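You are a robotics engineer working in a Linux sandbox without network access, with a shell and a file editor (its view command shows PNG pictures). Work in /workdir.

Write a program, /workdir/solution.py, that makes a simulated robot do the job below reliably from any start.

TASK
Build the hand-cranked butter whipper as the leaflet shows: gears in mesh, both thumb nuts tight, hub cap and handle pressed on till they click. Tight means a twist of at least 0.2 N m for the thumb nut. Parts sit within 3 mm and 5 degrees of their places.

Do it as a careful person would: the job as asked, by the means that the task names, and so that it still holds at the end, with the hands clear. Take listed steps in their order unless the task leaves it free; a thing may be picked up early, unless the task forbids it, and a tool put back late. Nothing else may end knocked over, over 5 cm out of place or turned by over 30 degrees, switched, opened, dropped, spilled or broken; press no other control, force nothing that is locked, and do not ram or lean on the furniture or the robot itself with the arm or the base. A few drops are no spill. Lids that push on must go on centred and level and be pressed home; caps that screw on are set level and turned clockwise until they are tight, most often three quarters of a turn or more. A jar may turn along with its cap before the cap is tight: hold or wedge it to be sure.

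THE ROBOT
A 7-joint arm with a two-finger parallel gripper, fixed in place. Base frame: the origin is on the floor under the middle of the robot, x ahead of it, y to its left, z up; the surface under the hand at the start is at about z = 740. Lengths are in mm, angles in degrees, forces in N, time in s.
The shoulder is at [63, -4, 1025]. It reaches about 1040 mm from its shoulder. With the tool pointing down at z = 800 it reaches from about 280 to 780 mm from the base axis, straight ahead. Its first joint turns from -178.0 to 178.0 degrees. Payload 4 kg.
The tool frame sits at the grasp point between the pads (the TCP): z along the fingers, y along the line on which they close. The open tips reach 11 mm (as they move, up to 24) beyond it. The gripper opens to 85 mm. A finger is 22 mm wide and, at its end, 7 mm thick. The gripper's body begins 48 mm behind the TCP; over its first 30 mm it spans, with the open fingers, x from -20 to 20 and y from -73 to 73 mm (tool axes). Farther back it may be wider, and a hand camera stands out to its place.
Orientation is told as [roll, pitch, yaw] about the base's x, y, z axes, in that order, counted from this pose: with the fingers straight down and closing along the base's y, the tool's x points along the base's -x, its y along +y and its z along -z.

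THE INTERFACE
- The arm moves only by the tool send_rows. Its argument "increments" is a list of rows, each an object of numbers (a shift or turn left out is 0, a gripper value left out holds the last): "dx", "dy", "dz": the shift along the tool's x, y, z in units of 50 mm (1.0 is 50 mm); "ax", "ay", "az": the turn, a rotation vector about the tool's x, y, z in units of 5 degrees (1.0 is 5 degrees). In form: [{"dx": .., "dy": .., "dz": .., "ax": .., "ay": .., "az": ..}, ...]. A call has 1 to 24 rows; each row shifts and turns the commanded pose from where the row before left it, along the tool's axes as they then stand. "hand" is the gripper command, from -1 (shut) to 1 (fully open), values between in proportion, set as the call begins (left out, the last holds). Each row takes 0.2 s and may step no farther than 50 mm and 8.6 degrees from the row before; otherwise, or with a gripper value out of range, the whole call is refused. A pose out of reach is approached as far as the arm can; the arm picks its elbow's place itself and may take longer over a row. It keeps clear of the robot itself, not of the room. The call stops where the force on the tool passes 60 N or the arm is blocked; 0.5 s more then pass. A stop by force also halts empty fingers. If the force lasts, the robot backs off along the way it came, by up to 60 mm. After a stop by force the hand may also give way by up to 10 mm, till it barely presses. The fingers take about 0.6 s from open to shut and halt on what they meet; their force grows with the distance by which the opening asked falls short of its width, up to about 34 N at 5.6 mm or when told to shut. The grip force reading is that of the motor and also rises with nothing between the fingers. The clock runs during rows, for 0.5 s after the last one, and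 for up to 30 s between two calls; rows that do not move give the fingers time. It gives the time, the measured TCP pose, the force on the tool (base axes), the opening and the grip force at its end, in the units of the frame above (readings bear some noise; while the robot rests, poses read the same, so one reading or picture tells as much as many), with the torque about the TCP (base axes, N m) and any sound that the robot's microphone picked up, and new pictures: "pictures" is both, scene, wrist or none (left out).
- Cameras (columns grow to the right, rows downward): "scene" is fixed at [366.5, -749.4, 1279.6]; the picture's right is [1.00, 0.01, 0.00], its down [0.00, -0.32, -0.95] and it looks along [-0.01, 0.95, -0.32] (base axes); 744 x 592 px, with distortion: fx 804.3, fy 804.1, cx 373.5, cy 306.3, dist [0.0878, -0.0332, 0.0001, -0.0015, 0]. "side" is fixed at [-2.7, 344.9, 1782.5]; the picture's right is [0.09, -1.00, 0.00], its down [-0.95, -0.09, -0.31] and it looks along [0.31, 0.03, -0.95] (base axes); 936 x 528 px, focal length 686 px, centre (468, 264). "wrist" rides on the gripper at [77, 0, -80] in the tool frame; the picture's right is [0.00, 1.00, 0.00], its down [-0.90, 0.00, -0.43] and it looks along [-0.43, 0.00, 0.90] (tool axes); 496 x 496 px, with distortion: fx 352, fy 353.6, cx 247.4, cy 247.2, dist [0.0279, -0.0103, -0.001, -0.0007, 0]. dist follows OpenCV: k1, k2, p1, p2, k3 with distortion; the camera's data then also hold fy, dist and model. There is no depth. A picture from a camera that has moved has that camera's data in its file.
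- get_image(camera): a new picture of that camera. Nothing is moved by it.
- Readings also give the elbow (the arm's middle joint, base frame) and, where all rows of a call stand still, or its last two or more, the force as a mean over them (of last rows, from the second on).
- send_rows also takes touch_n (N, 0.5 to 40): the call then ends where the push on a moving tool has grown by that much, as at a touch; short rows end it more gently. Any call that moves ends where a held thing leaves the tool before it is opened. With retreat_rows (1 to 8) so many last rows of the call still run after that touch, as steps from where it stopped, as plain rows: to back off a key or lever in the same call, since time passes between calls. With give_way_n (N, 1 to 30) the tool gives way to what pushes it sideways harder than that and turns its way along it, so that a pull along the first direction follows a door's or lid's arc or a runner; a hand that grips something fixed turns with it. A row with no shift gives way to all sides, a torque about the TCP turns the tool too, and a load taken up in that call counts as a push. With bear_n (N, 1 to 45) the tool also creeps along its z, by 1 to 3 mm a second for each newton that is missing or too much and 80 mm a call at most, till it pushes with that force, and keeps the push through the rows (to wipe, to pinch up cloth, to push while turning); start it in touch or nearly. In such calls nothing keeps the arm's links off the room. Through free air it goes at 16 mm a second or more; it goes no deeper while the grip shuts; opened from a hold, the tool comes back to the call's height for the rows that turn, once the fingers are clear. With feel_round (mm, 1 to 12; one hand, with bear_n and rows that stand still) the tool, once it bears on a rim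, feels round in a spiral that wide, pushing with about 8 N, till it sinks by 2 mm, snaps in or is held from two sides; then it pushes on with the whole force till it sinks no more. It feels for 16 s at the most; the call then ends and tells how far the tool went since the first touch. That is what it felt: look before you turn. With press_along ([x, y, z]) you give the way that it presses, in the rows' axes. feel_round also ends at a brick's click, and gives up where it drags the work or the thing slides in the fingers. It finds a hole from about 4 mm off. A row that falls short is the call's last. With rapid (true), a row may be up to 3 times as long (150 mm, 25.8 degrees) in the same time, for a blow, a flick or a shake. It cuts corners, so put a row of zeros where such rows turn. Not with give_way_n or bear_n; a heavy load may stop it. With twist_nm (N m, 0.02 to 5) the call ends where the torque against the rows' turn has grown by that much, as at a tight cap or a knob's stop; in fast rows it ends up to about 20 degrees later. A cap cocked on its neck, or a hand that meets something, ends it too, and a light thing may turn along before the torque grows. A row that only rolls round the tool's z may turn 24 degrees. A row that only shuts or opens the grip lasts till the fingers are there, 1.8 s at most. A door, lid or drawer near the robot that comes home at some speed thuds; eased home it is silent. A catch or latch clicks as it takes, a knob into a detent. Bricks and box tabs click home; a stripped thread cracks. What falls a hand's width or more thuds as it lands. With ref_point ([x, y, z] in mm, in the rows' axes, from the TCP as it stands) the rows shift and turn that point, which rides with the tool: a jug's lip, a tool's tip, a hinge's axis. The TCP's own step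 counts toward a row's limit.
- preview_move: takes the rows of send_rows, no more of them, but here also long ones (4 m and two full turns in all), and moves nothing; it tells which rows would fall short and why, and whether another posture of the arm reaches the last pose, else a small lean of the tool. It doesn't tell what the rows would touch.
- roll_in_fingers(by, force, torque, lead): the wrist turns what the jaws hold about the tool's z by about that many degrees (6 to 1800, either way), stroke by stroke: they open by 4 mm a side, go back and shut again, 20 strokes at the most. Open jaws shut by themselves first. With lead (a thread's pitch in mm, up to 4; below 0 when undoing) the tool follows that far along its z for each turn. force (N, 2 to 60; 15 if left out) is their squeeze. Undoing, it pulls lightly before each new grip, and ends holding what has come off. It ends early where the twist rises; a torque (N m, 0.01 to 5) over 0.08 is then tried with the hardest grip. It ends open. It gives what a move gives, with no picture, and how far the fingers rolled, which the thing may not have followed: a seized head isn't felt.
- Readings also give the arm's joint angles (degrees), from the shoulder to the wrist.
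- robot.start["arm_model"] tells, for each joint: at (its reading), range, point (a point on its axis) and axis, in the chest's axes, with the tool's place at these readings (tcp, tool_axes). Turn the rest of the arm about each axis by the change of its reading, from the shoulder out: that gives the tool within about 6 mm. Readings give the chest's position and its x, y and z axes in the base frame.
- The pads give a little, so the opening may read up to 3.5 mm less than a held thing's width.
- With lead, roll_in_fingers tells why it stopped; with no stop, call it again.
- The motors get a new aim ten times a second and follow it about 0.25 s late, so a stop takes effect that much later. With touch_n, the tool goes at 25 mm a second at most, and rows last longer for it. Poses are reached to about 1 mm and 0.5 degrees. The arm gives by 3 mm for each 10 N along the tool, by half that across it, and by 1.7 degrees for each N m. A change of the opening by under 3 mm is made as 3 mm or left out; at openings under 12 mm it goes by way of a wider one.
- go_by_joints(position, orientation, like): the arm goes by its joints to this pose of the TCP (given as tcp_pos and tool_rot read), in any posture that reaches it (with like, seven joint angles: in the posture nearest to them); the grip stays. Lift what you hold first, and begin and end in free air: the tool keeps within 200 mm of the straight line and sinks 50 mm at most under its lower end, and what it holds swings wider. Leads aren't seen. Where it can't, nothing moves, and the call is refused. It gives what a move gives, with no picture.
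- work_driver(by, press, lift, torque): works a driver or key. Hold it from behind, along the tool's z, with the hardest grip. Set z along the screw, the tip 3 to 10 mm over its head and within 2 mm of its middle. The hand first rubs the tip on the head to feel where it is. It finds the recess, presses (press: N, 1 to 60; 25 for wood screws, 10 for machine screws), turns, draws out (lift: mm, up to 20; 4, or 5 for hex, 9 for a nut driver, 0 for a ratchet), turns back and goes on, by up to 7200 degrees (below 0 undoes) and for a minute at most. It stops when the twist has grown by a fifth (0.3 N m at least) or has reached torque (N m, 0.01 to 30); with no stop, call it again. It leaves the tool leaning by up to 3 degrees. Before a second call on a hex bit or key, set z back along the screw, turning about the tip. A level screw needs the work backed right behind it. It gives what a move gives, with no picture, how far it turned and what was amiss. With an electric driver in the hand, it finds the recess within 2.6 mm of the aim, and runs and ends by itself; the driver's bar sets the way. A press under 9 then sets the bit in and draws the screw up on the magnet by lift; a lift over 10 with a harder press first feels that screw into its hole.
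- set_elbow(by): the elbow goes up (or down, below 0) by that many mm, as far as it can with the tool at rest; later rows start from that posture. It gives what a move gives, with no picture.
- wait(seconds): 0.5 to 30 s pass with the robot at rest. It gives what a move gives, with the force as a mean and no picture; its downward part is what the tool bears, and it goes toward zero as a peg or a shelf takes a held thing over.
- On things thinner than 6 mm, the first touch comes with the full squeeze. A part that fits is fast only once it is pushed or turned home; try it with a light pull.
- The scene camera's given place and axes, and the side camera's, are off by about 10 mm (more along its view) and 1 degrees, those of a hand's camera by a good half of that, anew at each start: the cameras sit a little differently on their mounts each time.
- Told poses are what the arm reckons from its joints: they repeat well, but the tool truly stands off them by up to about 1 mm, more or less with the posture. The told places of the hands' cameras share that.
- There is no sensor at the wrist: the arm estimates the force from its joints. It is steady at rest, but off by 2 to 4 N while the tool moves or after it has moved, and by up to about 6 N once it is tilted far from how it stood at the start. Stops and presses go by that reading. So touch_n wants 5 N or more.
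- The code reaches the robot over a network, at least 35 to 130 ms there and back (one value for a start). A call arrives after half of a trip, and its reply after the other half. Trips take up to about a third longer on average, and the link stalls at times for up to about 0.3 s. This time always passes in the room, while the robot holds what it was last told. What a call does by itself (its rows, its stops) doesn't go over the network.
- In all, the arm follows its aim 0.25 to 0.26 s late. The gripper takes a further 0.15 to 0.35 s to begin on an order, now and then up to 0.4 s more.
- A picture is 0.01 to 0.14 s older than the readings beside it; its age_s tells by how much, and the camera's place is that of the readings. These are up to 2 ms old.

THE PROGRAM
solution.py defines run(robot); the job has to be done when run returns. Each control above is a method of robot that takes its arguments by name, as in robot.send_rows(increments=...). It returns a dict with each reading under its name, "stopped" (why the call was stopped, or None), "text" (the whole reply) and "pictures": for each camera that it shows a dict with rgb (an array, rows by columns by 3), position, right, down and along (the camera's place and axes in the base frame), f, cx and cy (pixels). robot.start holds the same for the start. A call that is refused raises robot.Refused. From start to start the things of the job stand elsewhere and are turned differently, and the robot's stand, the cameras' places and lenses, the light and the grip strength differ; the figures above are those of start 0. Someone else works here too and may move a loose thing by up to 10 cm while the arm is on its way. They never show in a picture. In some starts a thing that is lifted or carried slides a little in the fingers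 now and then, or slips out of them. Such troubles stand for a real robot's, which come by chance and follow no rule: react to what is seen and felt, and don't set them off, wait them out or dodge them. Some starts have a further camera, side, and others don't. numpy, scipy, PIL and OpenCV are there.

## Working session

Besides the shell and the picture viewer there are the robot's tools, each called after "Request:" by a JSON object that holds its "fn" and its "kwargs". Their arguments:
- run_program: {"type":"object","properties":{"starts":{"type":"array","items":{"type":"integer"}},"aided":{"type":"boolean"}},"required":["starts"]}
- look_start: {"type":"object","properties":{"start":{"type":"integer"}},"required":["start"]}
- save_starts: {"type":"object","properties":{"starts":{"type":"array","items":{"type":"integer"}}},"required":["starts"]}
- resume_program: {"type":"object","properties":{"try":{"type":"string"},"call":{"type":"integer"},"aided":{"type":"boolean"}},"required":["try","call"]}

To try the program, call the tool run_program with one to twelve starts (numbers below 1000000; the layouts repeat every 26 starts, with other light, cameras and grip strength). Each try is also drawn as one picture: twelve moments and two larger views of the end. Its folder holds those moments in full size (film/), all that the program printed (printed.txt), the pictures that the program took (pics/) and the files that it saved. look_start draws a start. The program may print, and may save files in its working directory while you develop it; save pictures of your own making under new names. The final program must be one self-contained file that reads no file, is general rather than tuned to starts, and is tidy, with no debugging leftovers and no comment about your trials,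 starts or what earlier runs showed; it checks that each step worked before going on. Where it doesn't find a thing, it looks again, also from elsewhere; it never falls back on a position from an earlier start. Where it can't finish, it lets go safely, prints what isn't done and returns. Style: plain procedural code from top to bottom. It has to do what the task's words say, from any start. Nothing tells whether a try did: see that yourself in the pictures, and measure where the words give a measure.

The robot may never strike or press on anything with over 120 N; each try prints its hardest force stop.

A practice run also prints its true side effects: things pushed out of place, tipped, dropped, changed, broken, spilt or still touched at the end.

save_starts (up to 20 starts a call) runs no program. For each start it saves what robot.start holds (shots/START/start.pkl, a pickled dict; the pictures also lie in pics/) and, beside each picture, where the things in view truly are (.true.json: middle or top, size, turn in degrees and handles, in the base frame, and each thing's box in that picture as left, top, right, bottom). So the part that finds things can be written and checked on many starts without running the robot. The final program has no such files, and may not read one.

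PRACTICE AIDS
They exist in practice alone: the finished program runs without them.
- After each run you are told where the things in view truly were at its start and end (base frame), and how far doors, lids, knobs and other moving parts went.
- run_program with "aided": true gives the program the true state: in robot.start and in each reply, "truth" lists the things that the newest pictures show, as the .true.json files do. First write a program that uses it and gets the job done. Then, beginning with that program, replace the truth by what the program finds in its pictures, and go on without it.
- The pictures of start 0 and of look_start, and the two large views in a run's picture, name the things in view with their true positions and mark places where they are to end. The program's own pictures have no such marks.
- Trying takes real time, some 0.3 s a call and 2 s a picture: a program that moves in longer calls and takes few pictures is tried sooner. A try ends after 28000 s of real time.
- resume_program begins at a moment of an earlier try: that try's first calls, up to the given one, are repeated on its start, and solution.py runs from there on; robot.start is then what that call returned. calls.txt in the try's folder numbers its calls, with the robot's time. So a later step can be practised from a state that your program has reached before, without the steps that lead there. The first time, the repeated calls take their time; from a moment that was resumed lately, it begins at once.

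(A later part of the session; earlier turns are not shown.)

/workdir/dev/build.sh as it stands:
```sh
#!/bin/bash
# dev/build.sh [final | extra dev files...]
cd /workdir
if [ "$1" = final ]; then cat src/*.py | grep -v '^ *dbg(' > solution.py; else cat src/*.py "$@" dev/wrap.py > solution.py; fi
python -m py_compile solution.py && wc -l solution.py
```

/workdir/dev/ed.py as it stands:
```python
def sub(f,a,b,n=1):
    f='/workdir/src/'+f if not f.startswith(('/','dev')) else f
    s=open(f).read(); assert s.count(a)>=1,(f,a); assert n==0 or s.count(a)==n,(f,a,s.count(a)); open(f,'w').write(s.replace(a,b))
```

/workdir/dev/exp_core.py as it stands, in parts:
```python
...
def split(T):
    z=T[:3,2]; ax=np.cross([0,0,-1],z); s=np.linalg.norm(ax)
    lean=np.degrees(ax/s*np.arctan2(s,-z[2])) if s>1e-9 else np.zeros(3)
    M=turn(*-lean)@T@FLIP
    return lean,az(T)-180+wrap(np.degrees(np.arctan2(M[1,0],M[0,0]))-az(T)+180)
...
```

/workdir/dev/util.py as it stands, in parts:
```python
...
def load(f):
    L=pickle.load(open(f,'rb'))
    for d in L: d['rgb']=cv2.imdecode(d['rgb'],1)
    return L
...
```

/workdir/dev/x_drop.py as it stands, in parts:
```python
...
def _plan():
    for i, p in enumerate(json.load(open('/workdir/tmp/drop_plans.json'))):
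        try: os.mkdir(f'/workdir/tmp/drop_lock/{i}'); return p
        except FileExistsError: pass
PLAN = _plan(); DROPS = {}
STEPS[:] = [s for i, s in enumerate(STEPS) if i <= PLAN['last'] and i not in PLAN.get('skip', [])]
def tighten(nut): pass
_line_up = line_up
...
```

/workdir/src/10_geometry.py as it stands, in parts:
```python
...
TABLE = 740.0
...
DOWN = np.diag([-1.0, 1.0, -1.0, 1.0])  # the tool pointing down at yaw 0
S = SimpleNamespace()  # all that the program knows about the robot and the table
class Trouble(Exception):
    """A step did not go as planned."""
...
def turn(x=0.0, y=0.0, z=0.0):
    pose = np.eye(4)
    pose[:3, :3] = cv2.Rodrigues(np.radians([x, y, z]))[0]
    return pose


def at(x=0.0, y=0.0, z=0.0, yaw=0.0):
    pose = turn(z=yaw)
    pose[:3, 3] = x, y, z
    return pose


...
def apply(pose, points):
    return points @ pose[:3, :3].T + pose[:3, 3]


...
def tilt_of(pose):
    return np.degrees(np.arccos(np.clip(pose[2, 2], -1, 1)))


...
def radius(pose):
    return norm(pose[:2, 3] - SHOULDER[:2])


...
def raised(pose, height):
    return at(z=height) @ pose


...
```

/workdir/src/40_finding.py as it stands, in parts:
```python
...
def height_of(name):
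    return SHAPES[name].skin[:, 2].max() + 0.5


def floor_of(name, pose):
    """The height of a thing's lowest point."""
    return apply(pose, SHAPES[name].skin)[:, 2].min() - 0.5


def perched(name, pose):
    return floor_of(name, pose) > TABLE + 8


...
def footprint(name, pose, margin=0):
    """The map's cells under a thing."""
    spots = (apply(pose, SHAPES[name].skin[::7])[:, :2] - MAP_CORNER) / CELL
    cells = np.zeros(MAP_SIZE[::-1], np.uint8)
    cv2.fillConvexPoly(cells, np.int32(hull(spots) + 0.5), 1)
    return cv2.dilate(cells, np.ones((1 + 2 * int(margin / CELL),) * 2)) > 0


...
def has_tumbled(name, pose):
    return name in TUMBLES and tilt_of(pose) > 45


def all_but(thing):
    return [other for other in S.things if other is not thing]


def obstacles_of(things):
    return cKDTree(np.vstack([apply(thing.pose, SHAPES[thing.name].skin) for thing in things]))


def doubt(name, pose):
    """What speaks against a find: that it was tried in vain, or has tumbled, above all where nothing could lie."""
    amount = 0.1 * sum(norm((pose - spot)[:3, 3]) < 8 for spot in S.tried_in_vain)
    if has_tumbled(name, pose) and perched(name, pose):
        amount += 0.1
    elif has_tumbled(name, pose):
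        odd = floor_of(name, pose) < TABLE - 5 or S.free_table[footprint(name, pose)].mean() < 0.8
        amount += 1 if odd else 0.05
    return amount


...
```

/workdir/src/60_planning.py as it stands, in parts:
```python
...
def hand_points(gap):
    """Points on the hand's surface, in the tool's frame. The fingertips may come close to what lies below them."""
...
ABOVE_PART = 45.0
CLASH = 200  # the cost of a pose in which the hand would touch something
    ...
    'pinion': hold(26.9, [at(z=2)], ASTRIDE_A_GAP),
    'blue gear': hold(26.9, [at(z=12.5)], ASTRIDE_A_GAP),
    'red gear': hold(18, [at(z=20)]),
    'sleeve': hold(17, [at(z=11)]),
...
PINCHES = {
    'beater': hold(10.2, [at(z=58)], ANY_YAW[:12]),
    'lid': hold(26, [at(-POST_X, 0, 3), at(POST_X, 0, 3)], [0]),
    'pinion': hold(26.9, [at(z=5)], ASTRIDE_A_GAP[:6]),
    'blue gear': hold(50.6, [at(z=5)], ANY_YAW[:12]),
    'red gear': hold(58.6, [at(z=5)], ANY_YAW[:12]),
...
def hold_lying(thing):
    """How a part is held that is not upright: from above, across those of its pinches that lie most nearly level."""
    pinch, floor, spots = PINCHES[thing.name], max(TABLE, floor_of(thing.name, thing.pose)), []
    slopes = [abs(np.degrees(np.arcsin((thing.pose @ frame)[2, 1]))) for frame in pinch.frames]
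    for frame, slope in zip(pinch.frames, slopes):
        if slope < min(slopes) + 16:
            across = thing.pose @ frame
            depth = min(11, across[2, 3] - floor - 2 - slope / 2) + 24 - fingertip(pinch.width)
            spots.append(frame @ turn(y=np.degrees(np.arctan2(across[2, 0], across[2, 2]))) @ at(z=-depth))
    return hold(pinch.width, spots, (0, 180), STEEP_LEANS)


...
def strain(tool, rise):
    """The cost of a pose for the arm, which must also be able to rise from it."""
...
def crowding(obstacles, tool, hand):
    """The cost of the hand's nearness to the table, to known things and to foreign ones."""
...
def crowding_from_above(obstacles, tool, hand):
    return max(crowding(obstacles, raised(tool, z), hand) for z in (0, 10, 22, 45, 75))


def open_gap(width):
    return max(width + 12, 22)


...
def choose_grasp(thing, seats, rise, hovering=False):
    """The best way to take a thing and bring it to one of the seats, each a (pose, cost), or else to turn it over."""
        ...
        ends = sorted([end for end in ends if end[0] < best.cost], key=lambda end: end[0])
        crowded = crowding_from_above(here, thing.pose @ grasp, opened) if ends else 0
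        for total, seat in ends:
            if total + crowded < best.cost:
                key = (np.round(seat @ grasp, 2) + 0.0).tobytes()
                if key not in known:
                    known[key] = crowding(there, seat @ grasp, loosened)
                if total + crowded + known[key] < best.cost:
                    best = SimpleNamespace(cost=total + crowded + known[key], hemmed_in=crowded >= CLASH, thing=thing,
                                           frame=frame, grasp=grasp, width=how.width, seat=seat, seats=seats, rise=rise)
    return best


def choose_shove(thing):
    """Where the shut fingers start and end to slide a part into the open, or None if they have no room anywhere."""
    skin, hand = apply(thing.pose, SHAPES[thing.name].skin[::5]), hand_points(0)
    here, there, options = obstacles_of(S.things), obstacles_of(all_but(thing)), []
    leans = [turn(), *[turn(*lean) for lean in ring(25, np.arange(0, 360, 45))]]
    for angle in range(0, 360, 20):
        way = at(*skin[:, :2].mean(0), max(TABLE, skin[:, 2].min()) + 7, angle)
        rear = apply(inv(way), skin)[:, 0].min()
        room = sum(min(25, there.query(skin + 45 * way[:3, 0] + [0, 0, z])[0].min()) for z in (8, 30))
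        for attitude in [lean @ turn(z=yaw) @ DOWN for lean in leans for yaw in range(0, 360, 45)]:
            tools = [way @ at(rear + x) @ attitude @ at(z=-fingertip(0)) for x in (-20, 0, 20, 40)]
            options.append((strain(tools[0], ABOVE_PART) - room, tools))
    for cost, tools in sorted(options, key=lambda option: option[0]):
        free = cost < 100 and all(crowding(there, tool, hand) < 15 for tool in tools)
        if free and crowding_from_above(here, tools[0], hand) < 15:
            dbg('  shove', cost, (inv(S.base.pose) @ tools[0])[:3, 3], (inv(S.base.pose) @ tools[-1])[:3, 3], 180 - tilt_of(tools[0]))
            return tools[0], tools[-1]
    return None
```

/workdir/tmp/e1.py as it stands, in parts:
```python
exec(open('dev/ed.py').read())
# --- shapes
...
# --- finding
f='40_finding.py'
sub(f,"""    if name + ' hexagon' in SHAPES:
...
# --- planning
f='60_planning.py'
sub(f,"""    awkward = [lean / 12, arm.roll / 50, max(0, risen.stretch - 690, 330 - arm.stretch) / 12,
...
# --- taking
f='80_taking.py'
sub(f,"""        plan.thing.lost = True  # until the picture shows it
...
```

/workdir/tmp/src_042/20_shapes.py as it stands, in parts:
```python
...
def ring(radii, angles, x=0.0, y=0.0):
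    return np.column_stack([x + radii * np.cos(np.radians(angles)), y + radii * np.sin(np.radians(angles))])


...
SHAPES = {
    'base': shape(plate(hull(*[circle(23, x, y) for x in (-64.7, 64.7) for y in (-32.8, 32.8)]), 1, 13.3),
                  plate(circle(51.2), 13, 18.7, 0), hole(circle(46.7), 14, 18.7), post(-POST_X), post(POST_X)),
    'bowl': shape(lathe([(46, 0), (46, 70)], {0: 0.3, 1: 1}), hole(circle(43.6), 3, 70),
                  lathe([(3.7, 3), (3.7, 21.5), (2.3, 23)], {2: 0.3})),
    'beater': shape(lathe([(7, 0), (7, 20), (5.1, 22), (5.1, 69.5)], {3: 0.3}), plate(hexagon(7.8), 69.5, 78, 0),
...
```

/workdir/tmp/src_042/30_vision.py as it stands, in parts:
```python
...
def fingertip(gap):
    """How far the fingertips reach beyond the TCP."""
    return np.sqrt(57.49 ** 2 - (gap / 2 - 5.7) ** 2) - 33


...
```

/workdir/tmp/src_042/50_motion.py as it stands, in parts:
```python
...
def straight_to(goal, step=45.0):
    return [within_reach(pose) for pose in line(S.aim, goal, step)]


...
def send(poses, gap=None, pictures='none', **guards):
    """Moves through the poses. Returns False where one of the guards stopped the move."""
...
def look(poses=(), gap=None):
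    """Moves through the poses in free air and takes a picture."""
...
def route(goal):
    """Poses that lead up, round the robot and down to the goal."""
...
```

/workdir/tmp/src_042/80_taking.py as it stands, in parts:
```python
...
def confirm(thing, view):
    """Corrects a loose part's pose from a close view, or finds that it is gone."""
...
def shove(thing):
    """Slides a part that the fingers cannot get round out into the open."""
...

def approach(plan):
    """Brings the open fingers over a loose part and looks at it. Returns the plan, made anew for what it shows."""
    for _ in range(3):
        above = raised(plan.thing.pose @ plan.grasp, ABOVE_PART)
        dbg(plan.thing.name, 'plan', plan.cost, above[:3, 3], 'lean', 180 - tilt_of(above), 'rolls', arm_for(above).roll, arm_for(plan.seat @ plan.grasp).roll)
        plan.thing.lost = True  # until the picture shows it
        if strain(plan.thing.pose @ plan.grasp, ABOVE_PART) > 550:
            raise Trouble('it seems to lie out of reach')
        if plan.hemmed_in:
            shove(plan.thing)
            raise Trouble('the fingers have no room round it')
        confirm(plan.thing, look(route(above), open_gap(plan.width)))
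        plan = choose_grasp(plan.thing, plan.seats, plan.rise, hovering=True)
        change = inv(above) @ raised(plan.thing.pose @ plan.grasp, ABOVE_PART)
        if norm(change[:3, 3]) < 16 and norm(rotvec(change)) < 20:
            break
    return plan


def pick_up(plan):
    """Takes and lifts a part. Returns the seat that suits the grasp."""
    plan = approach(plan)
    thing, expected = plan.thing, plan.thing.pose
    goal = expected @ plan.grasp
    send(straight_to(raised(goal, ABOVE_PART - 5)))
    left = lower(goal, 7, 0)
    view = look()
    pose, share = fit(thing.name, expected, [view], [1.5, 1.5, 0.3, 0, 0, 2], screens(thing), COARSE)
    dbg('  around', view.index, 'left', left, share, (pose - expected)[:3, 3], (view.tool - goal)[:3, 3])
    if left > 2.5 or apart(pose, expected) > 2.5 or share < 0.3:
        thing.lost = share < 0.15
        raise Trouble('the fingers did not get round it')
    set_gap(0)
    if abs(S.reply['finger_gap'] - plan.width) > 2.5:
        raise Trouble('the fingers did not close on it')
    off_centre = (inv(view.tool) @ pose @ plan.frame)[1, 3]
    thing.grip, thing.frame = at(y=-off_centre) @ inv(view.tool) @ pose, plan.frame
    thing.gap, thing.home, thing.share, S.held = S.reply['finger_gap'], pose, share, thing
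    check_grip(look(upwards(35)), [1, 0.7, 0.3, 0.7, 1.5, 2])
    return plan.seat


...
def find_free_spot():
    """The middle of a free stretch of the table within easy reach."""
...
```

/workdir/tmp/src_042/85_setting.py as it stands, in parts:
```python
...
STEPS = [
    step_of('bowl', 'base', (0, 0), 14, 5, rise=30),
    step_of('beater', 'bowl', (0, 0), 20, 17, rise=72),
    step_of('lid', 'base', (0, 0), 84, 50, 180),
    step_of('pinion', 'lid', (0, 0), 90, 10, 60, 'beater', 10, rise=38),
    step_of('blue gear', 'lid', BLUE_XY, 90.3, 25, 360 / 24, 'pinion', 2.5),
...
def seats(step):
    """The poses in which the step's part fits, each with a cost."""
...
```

View /workdir/tmp/a.jpg

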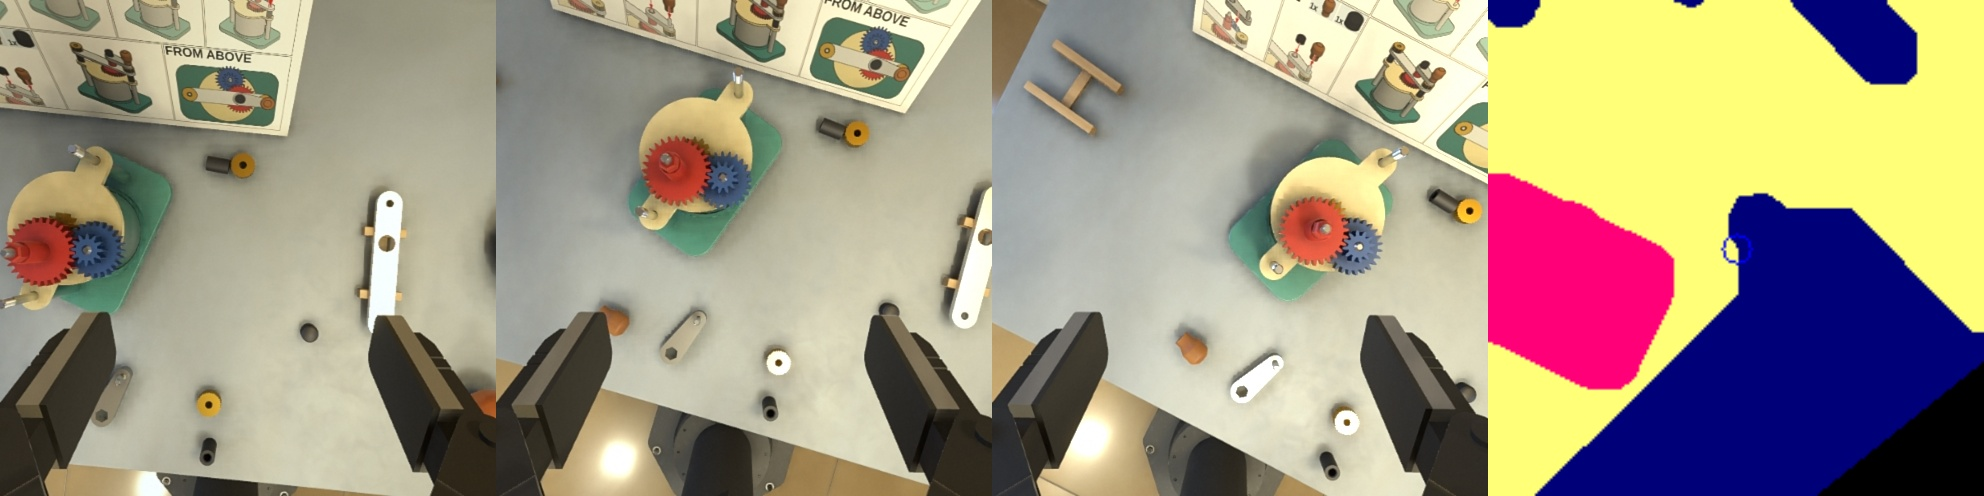

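```bash
cd /workdir && python - <<'E'
exec(open('dev/ed.py').read())
F='40_finding.py'
sub(F,'''    if has_tumbled(name, pose) and perched(name, pose):
        amount += 0.1
    elif has_tumbled(name, pose):
        odd = floor_of(name, pose) < TABLE - 5 or S.free_table[footprint(name, pose)].mean() < 0.8
        amount += 1 if odd else 0.05
''','''    if has_tumbled(name, pose):
        amount += 0.1 if perched(name, pose) else 0.4 - 0.35 * S.free_table[footprint(name, pose)].mean()
        amount += floor_of(name, pose) < TABLE - 5
''')
P='60_planning.py'
sub(P,'''    pinch, floor, spots = PINCHES[thing.name], max(TABLE, floor_of(thing.name, thing.pose)), []
    slopes = [abs(np.degrees(np.arcsin((thing.pose @ frame)[2, 1]))) for frame in pinch.frames]
    for frame, slope in zip(pinch.frames, slopes):
        if slope < min(slopes) + 16:
            across = thing.pose @ frame
            depth = min(11, across[2, 3] - floor - 2 - slope / 2) + 24 - fingertip(pinch.width)
            spots.append(frame @ turn(y=np.degrees(np.arctan2(across[2, 0], across[2, 2]))) @ at(z=-depth))
''','''    pinch, floor, spots = PINCHES[thing.name], max(TABLE, floor_of(thing.name, thing.pose)), []
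    places = [thing.pose @ frame for frame in pinch.frames]
    slopes = [abs(np.degrees(np.arcsin(place[2, 1]))) for place in places]
    for frame, place, slope in zip(pinch.frames, places, slopes):
        if slope < min(slopes) + 16 and place[2, 3] > max(other[2, 3] for other in places) - 10:
            depth = min(11, place[2, 3] - floor - 2 - slope / 2) + 24 - fingertip(pinch.width)
            spots.append(frame @ turn(y=np.degrees(np.arctan2(place[2, 0], place[2, 2]))) @ at(z=-depth))
''')
sub(P,'''hemmed_in=crowded >= CLASH, thing=thing,
                                           frame=frame, grasp=grasp,''','''crowded=crowded, thing=thing, frame=frame,
                                           grasp=grasp,''')
sub(P,'''    skin, hand = apply(thing.pose, SHAPES[thing.name].skin[::5]), hand_points(0)
    here, there, options = obstacles_of(S.things), obstacles_of(all_but(thing)), []
    leans = [turn(), *[turn(*lean) for lean in ring(25, np.arange(0, 360, 45))]]
    for angle in range(0, 360, 20):
        way = at(*skin[:, :2].mean(0), max(TABLE, skin[:, 2].min()) + 7, angle)
        rear = apply(inv(way), skin)[:, 0].min()
        room = sum(min(25, there.query(skin + 45 * way[:3, 0] + [0, 0, z])[0].min()) for z in (8, 30))
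        for attitude in [lean @ turn(z=yaw) @ DOWN for lean in leans for yaw in range(0, 360, 45)]:
            tools = [way @ at(rear + x) @ attitude @ at(z=-fingertip(0)) for x in (-20, 0, 20, 40)]
            options.append((strain(tools[0], ABOVE_PART) - room, tools))
''','''    skin, hand = apply(thing.pose, SHAPES[thing.name].skin[::5]), hand_points(0)
    here, there, options = obstacles_of(S.things), obstacles_of(all_but(thing)), []
    leans = [turn(), *[turn(*lean) for lean in ring(25, np.arange(0, 360, 45))]]
    attitudes = [lean @ turn(z=yaw) @ DOWN @ at(z=-fingertip(0)) for lean in leans for yaw in range(0, 360, 45)]
    attitudes = [raised(attitude, -apply(attitude, hand)[:, 2].min()) for attitude in attitudes]
    for angle in range(0, 360, 10):
        way = at(*skin[:, :2].mean(0), max(TABLE, skin[:, 2].min()) + 4, angle)
        ahead, aside, _ = apply(inv(way), skin).T
        rear = ahead[np.abs(aside) < 12].min()
        gaps = [there.query(skin[::5] + shift * way[:3, 0], distance_upper_bound=40)[0] for shift in (0, 10, 25, 50)]
        room = 3 * np.minimum(gaps[-1], 40).mean() - 20 * max(0, min(1.5, gaps[0].min()) - np.min(gaps))
        for attitude in attitudes:
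            tools = [way @ at(rear + x) @ attitude for x in (-20, 0, 20, 45)]
            options.append((strain(tools[0], ABOVE_PART) + 120 - room, tools))
''')
sub(P,'''        free = cost < 100 and all(crowding(there, tool, hand) < 15 for tool in tools)
        if free and crowding_from_above(here, tools[0], hand) < 15:''','''        free = cost < 180 and all(crowding(there, tool, hand) < 20 for tool in tools)
        if free and crowding_from_above(here, tools[0], hand) < 20:''')
T='80_taking.py'
sub(T,'''        if plan.hemmed_in:
            shove(plan.thing)
            raise Trouble('the fingers have no room round it')
        confirm(plan.thing, look(route(above), open_gap(plan.width)))
''','''        if plan.crowded >= CLASH:
            shove(plan.thing)
            raise Trouble('the fingers have no room round it')
        if plan.crowded > 20 and has_tumbled(plan.thing.name, plan.thing.pose):
            feel_down_to(above, open_gap(plan.width))
        confirm(plan.thing, look(route(above), open_gap(plan.width)))
''')
E
grep -n "plan" runs/041_start2*/log.txt | awk '{for(i=1;i<=NF;i++) if($i=="plan") print int($(i+1)/10)*10}' | sort -n | uniq -c
```

```text
     69 0
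     26 10
      3 30
      2 40
      4 50
      1 60
      5 310
```

```bash
cd /workdir && python - <<'E'
exec(open('dev/ed.py').read())
T='80_taking.py'
sub(T,'''        if plan.crowded > 20 and has_tumbled(plan.thing.name, plan.thing.pose):
            feel_down_to(above, open_gap(plan.width))
        confirm(plan.thing, look(route(above), open_gap(plan.width)))
''','''        way = route(above)
        if plan.crowded > 20:  # there is little room, so the hand feels its way down
            send(way[:-2], open_gap(plan.width))
            if not send(straight_to(above, 8), touch_n=12):
                raise shun(plan, 'the hand has no room over it')
            way = []
        confirm(plan.thing, look(way, open_gap(plan.width)))
''')
sub(T,'''def approach(plan):''','''def shun(plan, trouble):
    """Notes that the plan's grasp has failed, so that the next plan tries another. Returns the trouble."""
    S.shunned.append(plan.thing.pose @ plan.grasp)
    return Trouble(trouble)


def approach(plan):''')
sub(T,'''        raise Trouble('the fingers did not close on it')''','''        raise shun(plan, 'the fingers did not close on it')''')
E
cat > tmp/w2.py <<'E'
exec(open('/workdir/dev/lab.py').read())
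def dbg(*a): print(*a)
for job in sys.argv[1:]:
    r,k,name=job.split(':'); k=int(k)
    L=pickle.load(open(f'runs/{r}/shots.pkl','rb'))
    vars(S).update(pickle.load(open(sorted(glob.glob(f'runs/{r}/state_*.pkl'),key=lambda f:int(f.split('_')[-1][:-4]))[0],'rb'))[1])
    S.things=[SimpleNamespace(name=a,pose=p,built=b,lost=False) for a,p,b in L[k]['things']]; S.base=S.things[0]; S.held=None; S.shunned=[]
    th=[t for t in S.things if t.name==name][-1]; S.aim=L[k]['tool']; S.free_spot=find_free_spot()
    step=[s for s in STEPS if s.name==name][0]
    for _ in range(4):
        print(job,'thing in base',(inv(S.base.pose)@th.pose@at(z=height_of(name)/2))[:3,3],(inv(S.base.pose)@th.pose)[:3,0],(inv(S.base.pose)@th.pose)[:3,2],tilt_of(th.pose))
        t0=time.time(); p=choose_grasp(th,None,25) if has_tumbled(name,th.pose) else choose_grasp(th,seats(step),step.rise); print(p.cost,p.crowded,f'{time.time()-t0:.0f}s')
        if p.crowded<CLASH: break
        t0=time.time(); w=choose_shove(th); print(f'{time.time()-t0:.0f}s')
        if not w: break
        th.pose=at(*(w[1]-w[0])[:3,3]*52/65)@th.pose
E
grep -n "found again" runs/041_start233/log.txt | head -3; python tmp/w2.py 042_start309:66:bar 041_start233:49:beater 042_start301:36:lid
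```

```text
24:45 found again beater [350.8 658.4 772.3] from [312.1 644.1 774.1]
31:67 found again beater [350.2 658.7 772.6] from [350.8 658.4 772.3]
  free spot [554. 354.] 86.75659
042_start309:66:bar thing in base [ 33.71 -72.62   4.13] [ 1.   -0.02 -0.01] [0.01 0.03 1.  ] 1.709155905249897
270.9445787592178 266.9170222063923 5s
  shove 42.072997783559956 [132.9  -62.76  30.77] [ 69.19 -75.66  30.77] 25.0
20s
042_start309:66:bar thing in base [-17.26 -82.94   4.13] [ 1.   -0.02 -0.01] [0.01 0.03 1.  ] 1.709155905249897
270.53162128480113 267.49962815459105 4s
  shove 10.85348167067832 [-103.33  -61.94   30.77] [-41.71 -82.62  30.77] 25.0
18s
042_start309:66:bar thing in base [ 32.04 -99.48   4.13] [ 1.   -0.02 -0.01] [0.01 0.03 1.  ] 1.709155905249897
234.99728843910935 214.01155208750117 4s
  shove 0.037426189280978406 [129.2  -79.59  27.52] [ 65.49 -92.5   27.52] 0.0
2s
042_start309:66:bar thing in base [ -18.92 -109.8     4.13] [ 1.   -0.02 -0.01] [0.01 0.03 1.  ] 1.709155905249897
17.87374426439268 11.875972606191642 2s
  free spot [204. 626.] 96.269775
041_start233:49:beater thing in base [ 92.04 -15.47  23.88] [ 0.24 -0.21 -0.95] [-0.97 -0.12 -0.22] 102.62026436631635
317.13383709283454 273.0852840030064 4s
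  shove 45.87100031031771 [108.71  32.93  30.74] [108.4  -32.07  30.74] 25.0
15s
041_start233:49:beater thing in base [ 91.79 -67.47  23.88] [ 0.24 -0.21 -0.95] [-0.97 -0.12 -0.22] 102.62026436631635
314.804513693203 264.9857280461341 3s
  shove 4.361283107990701 [115.43 -11.11  28.32] [103.84 -75.06  28.32] 25.0
2s
041_start233:49:beater thing in base [  82.52 -118.64   23.88] [ 0.24 -0.21 -0.95] [-0.97 -0.12 -0.22] 102.62026436631635
694.4987932963105 12.317685366161832 1s
  free spot [552. 224.] 74.30078
042_start301:36:lid thing in base [-47.44 137.35  12.31] [-0.66 -0.7   0.27] [-0.46  0.1  -0.88] 151.9397497477295
367.3132361013148 256.5109961250973 3s
  shove 0.00418159365925419 [ 18.91 102.42  27.31] [-37.96 133.9   27.31] 0.0
5s
042_start301:36:lid thing in base [-92.94 162.54  12.31] [-0.66 -0.7   0.27] [-0.46  0.1  -0.88] 151.9397497477295
123.8776544496035 13.112667992458437 1s
```

```bash
cd /workdir && python - <<'E'
exec(open('dev/ed.py').read())
P='60_planning.py'
sub(P,'''        for attitude in attitudes:
            tools = [way @ at(rear + x) @ attitude for x in (-20, 0, 20, 45)]
            options.append((strain(tools[0], ABOVE_PART) + 120 - room, tools))
''','''        remoteness = max(0, radius(way @ at(50)) - max(600, radius(way)))
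        for attitude in attitudes:
            tools = [way @ at(rear + x) @ attitude for x in (-20, 0, 20, 45)]
            options.append((strain(tools[0], ABOVE_PART) + remoteness - room, tools))
''')
sub(P,'free = cost < 180 and','free = cost < 60 and')
E
sed -i "s|print(p.cost,p.crowded,f'{time.time()-t0:.0f}s')|print(p.cost,p.crowded,'radius',radius(th.pose),'strains',strain(th.pose@p.grasp,45),strain(p.seat@p.grasp,25),'leans',180-tilt_of(th.pose@p.grasp),180-tilt_of(p.seat@p.grasp),'to',tilt_of(p.seat))|" tmp/w2.py; python tmp/w2.py 041_start233:49:beater
```

```text
  free spot [204. 626.] 96.269775
041_start233:49:beater thing in base [ 92.04 -15.47  23.88] [ 0.24 -0.21 -0.95] [-0.97 -0.12 -0.22] 102.62026436631635
317.13383709283454 273.0852840030064 radius 719.8241929636677 strains 15.948809812873504 15.124028488431845 leans 46.523622796269194 45.0 to 12.975714772786292
  shove -60.403559742680535 [105.26 -61.71  30.74] [105.57   3.29  30.74] 25.0
8s
041_start233:49:beater thing in base [92.29 36.53 23.88] [ 0.24 -0.21 -0.95] [-0.97 -0.12 -0.22] 102.62026436631635
311.65700706796173 267.93595606527236 radius 670.0534507780931 strains 15.621307725734727 15.124028488431845 leans 46.523622796269194 45.0 to 12.975714772786292
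  shove -62.19890041830811 [122.44  -8.02  30.74] [100.5   53.16  30.74] 25.00000000000003
11s
041_start233:49:beater thing in base [74.73 85.47 23.88] [ 0.24 -0.21 -0.95] [-0.97 -0.12 -0.22] 102.62026436631635
205.33071533529417 9.875816405767035 radius 618.1083978012496 strains 3.792021816253574 2.2263415612581996 leans 19.9650254600962 15.0 to 102.9757147727863
```

```bash
cd /workdir && python - <<'E'
exec(open('dev/ed.py').read())
sub('dev/x_drop.py','''STEPS[:] = [s for i, s in enumerate(STEPS) if i <= PLAN['last'] and i not in PLAN.get('skip', [])]
''','''_build0 = build
def build(step):
    i = [k for k, s in enumerate(STEPS) if s is step][0]
    if i <= PLAN['last'] and i not in PLAN.get('skip', []): _build0(step)
''')
import json
P=[dict(parts=['pinion','blue gear'],last=4,times=1,**{'from':.6}),dict(parts=['red gear'],last=5,times=2,**{'from':.6}),dict(parts=['pinion'],last=3,times=3,**{'from':.7}),
dict(parts=['bar'],last=8,times=2,**{'from':.55}),dict(parts=['nut'],last=9,times=2,**{'from':.6}),dict(parts=['beater'],last=1,times=3,**{'from':.4}),dict(parts=['bowl','lid'],last=2,times=2,**{'from':.3}),dict(parts=['blue gear'],last=4,times=3,**{'from':.3})]
json.dump(P,open('tmp/drop_plans.json','w'))
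E
rm -rf tmp/drop_lock/*; dev/build.sh dev/x_drop.py; awk 'length>120' src/*.py | grep -v '^ *dbg('; df -h . | tail -1; free -g | head -2
```

```text
1916 solution.py
/dev/vda        252G  7.9G   74G  10% /
               total        used        free      shared  buff/cache   available
Mem:               3           0           3           0           0           3
```

Request:
{"fn": "run_program", "kwargs": {"starts": [312,313,314,315,316,317,318,319], "aided": true}}

```text
start 312: the program ran to its end; ended at 344 s after 125 calls; force stops 0; side effects: none; picture: runs/043_start312/film.png
truly, at the start (base frame, mm): whipper base middle [305.0, 546.0, 807.0], turned -129.0 degrees; whipper bowl middle [53.0, 608.0, 775.0], turned 44.0 degrees; geared lid middle [148.0, 766.0, 772.0], turned 36.0 degrees; bridge bar middle [603.0, 305.0, 755.0], turned 43.0 degrees; wire beater middle [233.0, 653.0, 780.0], turned 28.0 degrees; brass pinion middle [408.0, 498.0, 745.0], turned -136.0 degrees; blue double gear middle [287.0, 360.0, 751.0], turned 127.0 degrees; red crank gear middle [383.0, 277.0, 767.0], turned -106.0 degrees; crank arm middle [273.0, 722.0, 753.0], turned -48.0 degrees; black spacer sleeve middle [472.0, 201.0, 753.0], turned 69.0 degrees; black spacer sleeve middle [475.0, 267.0, 753.0], turned 85.0 degrees; thumb nut middle [424.0, 217.0, 746.0], turned 47.0 degrees; thumb nut middle [479.0, 398.0, 746.0], turned 141.0 degrees; black hub cap middle [517.0, 360.0, 746.0], turned 102.0 degrees; wooden crank handle middle [504.0, 481.0, 753.0], turned 101.0 degrees; copper onion dome middle [576.0, 117.0, 780.0], turned -45.0 degrees
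truly, at the end (base frame, mm): whipper base middle [305.0, 546.0, 807.0], turned -129.0 degrees; whipper bowl middle [305.0, 546.0, 789.0], turned 13.0 degrees; geared lid middle [305.0, 547.0, 844.0], turned -130.0 degrees; bridge bar middle [603.0, 305.0, 755.0], turned 43.0 degrees; wire beater middle [301.0, 549.0, 800.0], turned -30.0 degrees; brass pinion middle [306.0, 547.0, 835.0], turned -90.0 degrees; blue double gear middle [330.0, 520.0, 842.0], turned -171.0 degrees; red crank gear middle [291.0, 529.0, 870.0], turned -132.0 degrees; crank arm middle [273.0, 722.0, 753.0], turned -48.0 degrees; black spacer sleeve middle [472.0, 201.0, 753.0], turned 69.0 degrees; black spacer sleeve middle [475.0, 267.0, 753.0], turned 85.0 degrees; thumb nut middle [424.0, 217.0, 746.0], turned 47.0 degrees; thumb nut middle [479.0, 398.0, 746.0], turned 141.0 degrees; black hub cap middle [517.0, 360.0, 746.0], turned 102.0 degrees; wooden crank handle middle [504.0, 481.0, 753.0], turned 101.0 degrees; lid rest middle [148.0, 766.0, 746.0], turned -54.0 degrees
red gear: it slipped out of the fingers
Stopped (the red gear is nowhere to be seen). Not done: red gear, sleeve, sleeve, bar, nut, nut, crank, cap, handle
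calls 124 pics 84 real 653 clock 343.7

start 313: the program ran to its end; ended at 455 s after 163 calls; force stops 0; side effects: none; picture: runs/043_start313/film.png
truly, at the start (base frame, mm): whipper base middle [291.0, 526.0, 807.0], turned -137.0 degrees; whipper bowl middle [87.0, 518.0, 775.0], turned 116.0 degrees; geared lid middle [59.0, 755.0, 772.0], turned 48.0 degrees; bridge bar middle [534.0, 327.0, 755.0], turned 44.0 degrees; wire beater middle [166.0, 683.0, 780.0], turned 135.0 degrees; brass pinion middle [215.0, 323.0, 745.0], turned 16.0 degrees; blue double gear middle [457.0, 220.0, 751.0], turned 61.0 degrees; red crank gear middle [422.0, 442.0, 767.0], turned 141.0 degrees; crank arm middle [169.0, 424.0, 753.0], turned 179.0 degrees; black spacer sleeve middle [222.0, 591.0, 753.0], turned 133.0 degrees; black spacer sleeve middle [611.0, 319.0, 753.0], turned -111.0 degrees; thumb nut middle [340.0, 331.0, 746.0], turned 7.0 degrees; thumb nut middle [312.0, 198.0, 746.0], turned 153.0 degrees; black hub cap middle [462.0, 330.0, 746.0], turned 43.0 degrees; wooden crank handle middle [266.0, 289.0, 753.0], turned -77.0 degrees; bar rest middle [534.0, 327.0, 746.0], turned -46.0 degrees
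truly, at the end (base frame, mm): whipper base middle [291.0, 526.0, 807.0], turned -137.0 degrees; whipper bowl middle [292.0, 526.0, 789.0], turned 101.0 degrees; geared lid middle [292.0, 526.0, 844.0], turned 43.0 degrees; bridge bar middle [291.0, 526.0, 859.0], turned 43.0 degrees; wire beater middle [292.0, 522.0, 800.0], turned 90.0 degrees; brass pinion middle [292.0, 526.0, 835.0], turned 30.0 degrees; blue double gear middle [271.0, 555.0, 842.0], turned 152.0 degrees; red crank gear middle [309.0, 541.0, 870.0], turned -138.0 degrees; crank arm middle [169.0, 424.0, 753.0], turned 179.0 degrees; black spacer sleeve middle [341.0, 572.0, 843.0], turned 179.0 degrees; black spacer sleeve middle [242.0, 479.0, 843.0], turned -49.0 degrees; thumb nut middle [213.0, 459.0, 746.0], turned -116.0 degrees; thumb nut middle [242.0, 479.0, 876.0], turned -174.0 degrees; black hub cap middle [462.0, 330.0, 746.0], turned 43.0 degrees; wooden crank handle middle [266.0, 289.0, 753.0], turned -77.0 degrees; whipper leaflet middle [435.0, 728.0, 873.0], turned -44.0 degrees
nut: it slipped out of the fingers
nut: it slipped out of the fingers
calls 161 pics 83 real 788 clock 455.4

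start 314: the program ran to its end; ended at 438 s after 168 calls; force stops 0; side effects: none; picture: runs/043_start314/film.png
truly, at the start (base frame, mm): whipper base middle [408.0, 432.0, 807.0], turned -42.0 degrees; whipper bowl middle [245.0, 530.0, 775.0], turned -120.0 degrees; geared lid middle [207.0, 682.0, 772.0], turned 38.0 degrees; bridge bar middle [735.0, 300.0, 755.0], turned 62.0 degrees; wire beater middle [339.0, 628.0, 780.0], turned -92.0 degrees; brass pinion middle [629.0, 169.0, 745.0], turned -83.0 degrees; blue double gear middle [447.0, 570.0, 751.0], turned 86.0 degrees; red crank gear middle [496.0, 236.0, 767.0], turned 144.0 degrees; crank arm middle [263.0, 368.0, 753.0], turned -5.0 degrees; black spacer sleeve middle [694.0, 132.0, 753.0], turned 30.0 degrees; black spacer sleeve middle [474.0, 503.0, 753.0], turned 36.0 degrees; thumb nut middle [538.0, 122.0, 746.0], turned -140.0 degrees; thumb nut middle [584.0, 313.0, 746.0], turned -173.0 degrees; black hub cap middle [593.0, 212.0, 746.0], turned 160.0 degrees; wooden crank handle middle [374.0, 292.0, 753.0], turned 156.0 degrees; lid rest middle [207.0, 682.0, 746.0], turned -52.0 degrees
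truly, at the end (base frame, mm): whipper base middle [408.0, 432.0, 807.0], turned -42.0 degrees; whipper bowl middle [407.0, 433.0, 789.0], turned -106.0 degrees; geared lid middle [408.0, 432.0, 844.0], turned -42.0 degrees; bridge bar middle [408.0, 432.0, 859.0], turned -43.0 degrees; wire beater middle [406.0, 437.0, 800.0], turned -75.0 degrees; brass pinion middle [407.0, 433.0, 835.0], turned -135.0 degrees; blue double gear middle [435.0, 456.0, 842.0], turned 87.0 degrees; red crank gear middle [425.0, 417.0, 870.0], turned 139.0 degrees; crank arm middle [263.0, 368.0, 753.0], turned -5.0 degrees; black spacer sleeve middle [357.0, 477.0, 843.0], turned 106.0 degrees; black spacer sleeve middle [458.0, 386.0, 843.0], turned 80.0 degrees; thumb nut middle [538.0, 122.0, 746.0], turned -140.0 degrees; thumb nut middle [584.0, 313.0, 746.0], turned -173.0 degrees; black hub cap middle [593.0, 212.0, 746.0], turned 160.0 degrees; wooden crank handle middle [374.0, 292.0, 753.0], turned 156.0 degrees; whipper leaflet middle [602.0, 638.0, 873.0], turned -45.0 degrees
bar: it slipped out of the fingers
bar: it slipped out of the fingers
calls 166 pics 83 real 812 clock 438.5

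start 315: the program ran to its end; ended at 181 s after 65 calls; force stops 0; side effects: none; picture: runs/043_start315/film.png
truly, at the start (base frame, mm): whipper base middle [355.0, 511.0, 807.0], turned -16.0 degrees; whipper bowl middle [40.0, 557.0, 775.0], turned 144.0 degrees; geared lid middle [115.0, 728.0, 772.0], turned 46.0 degrees; bridge bar middle [559.0, 290.0, 755.0], turned 45.0 degrees; wire beater middle [229.0, 651.0, 780.0], turned 106.0 degrees; brass pinion middle [327.0, 320.0, 745.0], turned 134.0 degrees; blue double gear middle [163.0, 364.0, 751.0], turned -69.0 degrees; red crank gear middle [277.0, 377.0, 767.0], turned -124.0 degrees; crank arm middle [209.0, 444.0, 753.0], turned -4.0 degrees; black spacer sleeve middle [394.0, 318.0, 753.0], turned -99.0 degrees; black spacer sleeve middle [357.0, 267.0, 753.0], turned -52.0 degrees; thumb nut middle [496.0, 365.0, 746.0], turned 26.0 degrees; thumb nut middle [460.0, 224.0, 746.0], turned -82.0 degrees; black hub cap middle [448.0, 400.0, 746.0], turned 1.0 degrees; wooden crank handle middle [562.0, 198.0, 753.0], turned 78.0 degrees; bar rest middle [559.0, 290.0, 746.0], turned -45.0 degrees
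truly, at the end (base frame, mm): whipper base middle [355.0, 511.0, 807.0], turned -16.0 degrees; whipper bowl middle [359.0, 520.0, 800.0], turned 85.0 degrees; geared lid middle [115.0, 728.0, 772.0], turned 46.0 degrees; bridge bar middle [559.0, 290.0, 755.0], turned 45.0 degrees; wire beater middle [229.0, 651.0, 780.0], turned 106.0 degrees; brass pinion middle [327.0, 320.0, 745.0], turned 134.0 degrees; blue double gear middle [163.0, 364.0, 751.0], turned -69.0 degrees; red crank gear middle [277.0, 377.0, 767.0], turned -124.0 degrees; crank arm middle [209.0, 444.0, 753.0], turned -4.0 degrees; black spacer sleeve middle [394.0, 318.0, 753.0], turned -99.0 degrees; black spacer sleeve middle [357.0, 267.0, 753.0], turned -52.0 degrees; thumb nut middle [496.0, 365.0, 746.0], turned 26.0 degrees; thumb nut middle [460.0, 224.0, 746.0], turned -82.0 degrees; black hub cap middle [448.0, 400.0, 746.0], turned 1.0 degrees; wooden crank handle middle [562.0, 198.0, 753.0], turned 78.0 degrees; whipper leaflet middle [496.0, 684.0, 873.0], turned -46.0 degrees
bowl: it slipped out of the fingers
Stopped (the bowl is nowhere to be seen). Not done: bowl, beater, lid, pinion, blue gear, red gear, sleeve, sleeve, bar, nut, nut, crank, cap, handle
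calls 64 pics 59 real 403 clock 181.2

start 316: the program ran to its end; ended at 648 s after 203 calls; force stops 0; side effects: none; picture: runs/043_start316/film.png
truly, at the start (base frame, mm): whipper base middle [336.0, 609.0, 807.0], turned 118.0 degrees; whipper bowl middle [131.0, 633.0, 775.0], turned -45.0 degrees; geared lid middle [40.0, 749.0, 760.0], turned 16.0 degrees; bridge bar middle [594.0, 396.0, 755.0], turned 45.0 degrees; wire beater middle [284.0, 804.0, 780.0], turned -60.0 degrees; brass pinion middle [354.0, 297.0, 745.0], turned 39.0 degrees; blue double gear middle [308.0, 456.0, 751.0], turned -132.0 degrees; red crank gear middle [586.0, 517.0, 767.0], turned 29.0 degrees; crank arm middle [190.0, 706.0, 753.0], turned 5.0 degrees; black spacer sleeve middle [178.0, 563.0, 753.0], turned 32.0 degrees; black spacer sleeve middle [523.0, 609.0, 753.0], turned 4.0 degrees; thumb nut middle [482.0, 501.0, 746.0], turned 33.0 degrees; thumb nut middle [482.0, 152.0, 746.0], turned -70.0 degrees; black hub cap middle [404.0, 340.0, 746.0], turned -156.0 degrees; wooden crank handle middle [524.0, 461.0, 753.0], turned -153.0 degrees; copper onion dome middle [576.0, 187.0, 780.0], turned -45.0 degrees
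truly, at the end (base frame, mm): whipper base middle [336.0, 609.0, 807.0], turned 118.0 degrees; whipper bowl middle [337.0, 609.0, 789.0], turned -47.0 degrees; geared lid middle [337.0, 609.0, 844.0], turned -62.0 degrees; bridge bar middle [594.0, 396.0, 755.0], turned 45.0 degrees; wire beater middle [337.0, 613.0, 800.0], turned -90.0 degrees; brass pinion middle [331.0, 606.0, 842.0], turned 145.0 degrees; blue double gear middle [308.0, 456.0, 751.0], turned -132.0 degrees; red crank gear middle [586.0, 517.0, 767.0], turned 29.0 degrees; crank arm middle [190.0, 706.0, 753.0], turned 5.0 degrees; black spacer sleeve middle [178.0, 563.0, 753.0], turned 32.0 degrees; black spacer sleeve middle [523.0, 609.0, 753.0], turned 4.0 degrees; thumb nut middle [482.0, 501.0, 746.0], turned 33.0 degrees; thumb nut middle [482.0, 152.0, 746.0], turned -70.0 degrees; black hub cap middle [404.0, 340.0, 746.0], turned -156.0 degrees; wooden crank handle middle [524.0, 461.0, 753.0], turned -153.0 degrees; lid rest middle [155.0, 800.0, 746.0], turned -37.0 degrees
pinion: it slipped out of the fingers
pinion: the fingers have no room round it
pinion: the fingers did not get round it
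pinion: the fingers did not get round it
pinion: the fingers did not get round it
pinion: the fingers did not get round it
pinion: the fingers did not close on it
pinion: it is no longer where it was
pinion: the fingers did not get round it
Stopped (no way with the pinion). Not done: pinion, blue gear, red gear, sleeve, sleeve, bar, nut, nut, crank, cap, handle
calls 202 pics 138 real 961 clock 647.8

start 317: the program ran to its end; ended at 517 s after 171 calls; force stops 0; side effects: none; picture: runs/043_start317/film.png
truly, at the start (base frame, mm): whipper base middle [368.0, 584.0, 807.0], turned -48.0 degrees; whipper bowl middle [121.0, 626.0, 775.0], turned -47.0 degrees; geared lid middle [140.0, 837.0, 772.0], turned 39.0 degrees; bridge bar middle [579.0, 331.0, 755.0], turned 62.0 degrees; wire beater middle [210.0, 577.0, 780.0], turned 137.0 degrees; brass pinion middle [471.0, 413.0, 745.0], turned 158.0 degrees; blue double gear middle [148.0, 472.0, 751.0], turned -6.0 degrees; red crank gear middle [330.0, 459.0, 767.0], turned -43.0 degrees; crank arm middle [228.0, 748.0, 753.0], turned 86.0 degrees; black spacer sleeve middle [193.0, 379.0, 753.0], turned -52.0 degrees; black spacer sleeve middle [425.0, 386.0, 753.0], turned -23.0 degrees; thumb nut middle [249.0, 413.0, 746.0], turned -125.0 degrees; thumb nut middle [477.0, 329.0, 746.0], turned 108.0 degrees; black hub cap middle [258.0, 339.0, 746.0], turned 142.0 degrees; wooden crank handle middle [405.0, 273.0, 753.0], turned 27.0 degrees; copper onion dome middle [541.0, 152.0, 780.0], turned -45.0 degrees
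truly, at the end (base frame, mm): whipper base middle [368.0, 584.0, 807.0], turned -48.0 degrees; whipper bowl middle [368.0, 585.0, 789.0], turned -30.0 degrees; geared lid middle [369.0, 584.0, 844.0], turned -48.0 degrees; bridge bar middle [579.0, 331.0, 755.0], turned 62.0 degrees; wire beater middle [369.0, 580.0, 800.0], turned 105.0 degrees; brass pinion middle [368.0, 584.0, 835.0], turned -76.0 degrees; blue double gear middle [148.0, 472.0, 751.0], turned -6.0 degrees; red crank gear middle [330.0, 459.0, 767.0], turned -43.0 degrees; crank arm middle [228.0, 748.0, 753.0], turned 86.0 degrees; black spacer sleeve middle [193.0, 379.0, 753.0], turned -52.0 degrees; black spacer sleeve middle [425.0, 386.0, 753.0], turned -23.0 degrees; thumb nut middle [249.0, 413.0, 746.0], turned -125.0 degrees; thumb nut middle [477.0, 329.0, 746.0], turned 108.0 degrees; black hub cap middle [258.0, 339.0, 746.0], turned 142.0 degrees; wooden crank handle middle [405.0, 273.0, 753.0], turned 27.0 degrees; lid rest middle [139.0, 838.0, 746.0], turned -51.0 degrees
pinion: it slipped out of the fingers
pinion: the fingers did not get round it
pinion: the fingers did not get round it
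pinion: the fingers did not get round it
pinion: the fingers did not get round it
pinion: the fingers did not get round it
pinion: the fingers did not get round it
pinion: the fingers did not get round it
pinion: the fingers did not get round it
Stopped (no way with the pinion). Not done: pinion, blue gear, red gear, sleeve, sleeve, bar, nut, nut, crank, cap, handle
calls 170 pics 99 real 791 clock 517.5

start 318: the program ran to its end; ended at 323 s after 113 calls; force stops 0; side effects: none; picture: runs/043_start318/film.png
truly, at the start (base frame, mm): whipper base middle [318.0, 522.0, 807.0], turned -47.0 degrees; whipper bowl middle [42.0, 609.0, 775.0], turned -38.0 degrees; geared lid middle [195.0, 733.0, 772.0], turned 7.0 degrees; bridge bar middle [655.0, 368.0, 755.0], turned 58.0 degrees; wire beater middle [353.0, 669.0, 780.0], turned -119.0 degrees; brass pinion middle [542.0, 247.0, 745.0], turned -44.0 degrees; blue double gear middle [441.0, 397.0, 751.0], turned -41.0 degrees; red crank gear middle [484.0, 523.0, 767.0], turned 15.0 degrees; crank arm middle [418.0, 164.0, 753.0], turned 174.0 degrees; black spacer sleeve middle [139.0, 504.0, 753.0], turned -96.0 degrees; black spacer sleeve middle [532.0, 466.0, 753.0], turned -122.0 degrees; thumb nut middle [394.0, 354.0, 746.0], turned 52.0 degrees; thumb nut middle [488.0, 276.0, 746.0], turned 19.0 degrees; black hub cap middle [586.0, 263.0, 746.0], turned -24.0 degrees; wooden crank handle middle [537.0, 366.0, 753.0], turned 20.0 degrees
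truly, at the end (base frame, mm): whipper base middle [318.0, 522.0, 807.0], turned -47.0 degrees; whipper bowl middle [318.0, 523.0, 789.0], turned -51.0 degrees; geared lid middle [318.0, 522.0, 844.0], turned -47.0 degrees; bridge bar middle [655.0, 368.0, 755.0], turned 58.0 degrees; wire beater middle [322.0, 525.0, 800.0], turned -150.0 degrees; brass pinion middle [318.0, 523.0, 835.0], turned -91.0 degrees; blue double gear middle [321.0, 563.0, 842.0], turned -58.0 degrees; red crank gear middle [484.0, 523.0, 767.0], turned 15.0 degrees; crank arm middle [418.0, 164.0, 753.0], turned 174.0 degrees; black spacer sleeve middle [139.0, 504.0, 753.0], turned -96.0 degrees; black spacer sleeve middle [532.0, 466.0, 753.0], turned -122.0 degrees; thumb nut middle [394.0, 354.0, 746.0], turned 52.0 degrees; thumb nut middle [488.0, 276.0, 746.0], turned 19.0 degrees; black hub cap middle [586.0, 263.0, 746.0], turned -24.0 degrees; wooden crank handle middle [537.0, 366.0, 753.0], turned 20.0 degrees; lid rest middle [195.0, 733.0, 746.0], turned -83.0 degrees
blue gear: it slipped out of the fingers
Stopped (the blue gear is nowhere to be seen). Not done: blue gear, red gear, sleeve, sleeve, bar, nut, nut, crank, cap, handle
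calls 112 pics 79 real 587 clock 322.7

start 319: the program ran to its end; ended at 380 s after 116 calls; force stops 0; side effects: none; picture: runs/043_start319/film.png
truly, at the start (base frame, mm): whipper base middle [277.0, 501.0, 807.0], turned -97.0 degrees; whipper bowl middle [118.0, 594.0, 775.0], turned 121.0 degrees; geared lid middle [47.0, 752.0, 772.0], turned 45.0 degrees; bridge bar middle [586.0, 383.0, 755.0], turned 47.0 degrees; wire beater middle [217.0, 717.0, 780.0], turned 178.0 degrees; brass pinion middle [311.0, 660.0, 745.0], turned 122.0 degrees; blue double gear middle [410.0, 406.0, 751.0], turned -111.0 degrees; red crank gear middle [332.0, 336.0, 767.0], turned -100.0 degrees; crank arm middle [10.0, 521.0, 753.0], turned -76.0 degrees; black spacer sleeve middle [353.0, 244.0, 753.0], turned -43.0 degrees; black spacer sleeve middle [353.0, 636.0, 753.0], turned 117.0 degrees; thumb nut middle [671.0, 355.0, 746.0], turned 86.0 degrees; thumb nut middle [448.0, 182.0, 746.0], turned -30.0 degrees; black hub cap middle [444.0, 287.0, 746.0], turned 13.0 degrees; wooden crank handle middle [472.0, 478.0, 753.0], turned 19.0 degrees; copper onion dome middle [506.0, 117.0, 780.0], turned -45.0 degrees
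truly, at the end (base frame, mm): whipper base middle [277.0, 501.0, 807.0], turned -97.0 degrees; whipper bowl middle [277.0, 503.0, 789.0], turned 105.0 degrees; geared lid middle [47.0, 752.0, 772.0], turned 45.0 degrees; bridge bar middle [586.0, 383.0, 755.0], turned 47.0 degrees; wire beater middle [275.0, 499.0, 800.0], turned 60.0 degrees; brass pinion middle [311.0, 660.0, 745.0], turned 122.0 degrees; blue double gear middle [410.0, 406.0, 751.0], turned -111.0 degrees; red crank gear middle [332.0, 336.0, 767.0], turned -100.0 degrees; crank arm middle [10.0, 521.0, 753.0], turned -76.0 degrees; black spacer sleeve middle [353.0, 244.0, 753.0], turned -43.0 degrees; black spacer sleeve middle [353.0, 636.0, 753.0], turned 117.0 degrees; thumb nut middle [671.0, 355.0, 746.0], turned 86.0 degrees; thumb nut middle [448.0, 182.0, 746.0], turned -30.0 degrees; black hub cap middle [444.0, 287.0, 746.0], turned 13.0 degrees; wooden crank handle middle [472.0, 478.0, 753.0], turned 19.0 degrees; whipper leaflet middle [459.0, 723.0, 873.0], turned -45.0 degrees
beater: it slipped out of the fingers
beater: it slipped out of the fingers
beater: it slipped out of the fingers
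calls 113 pics 79 real 660 clock 380.2
```

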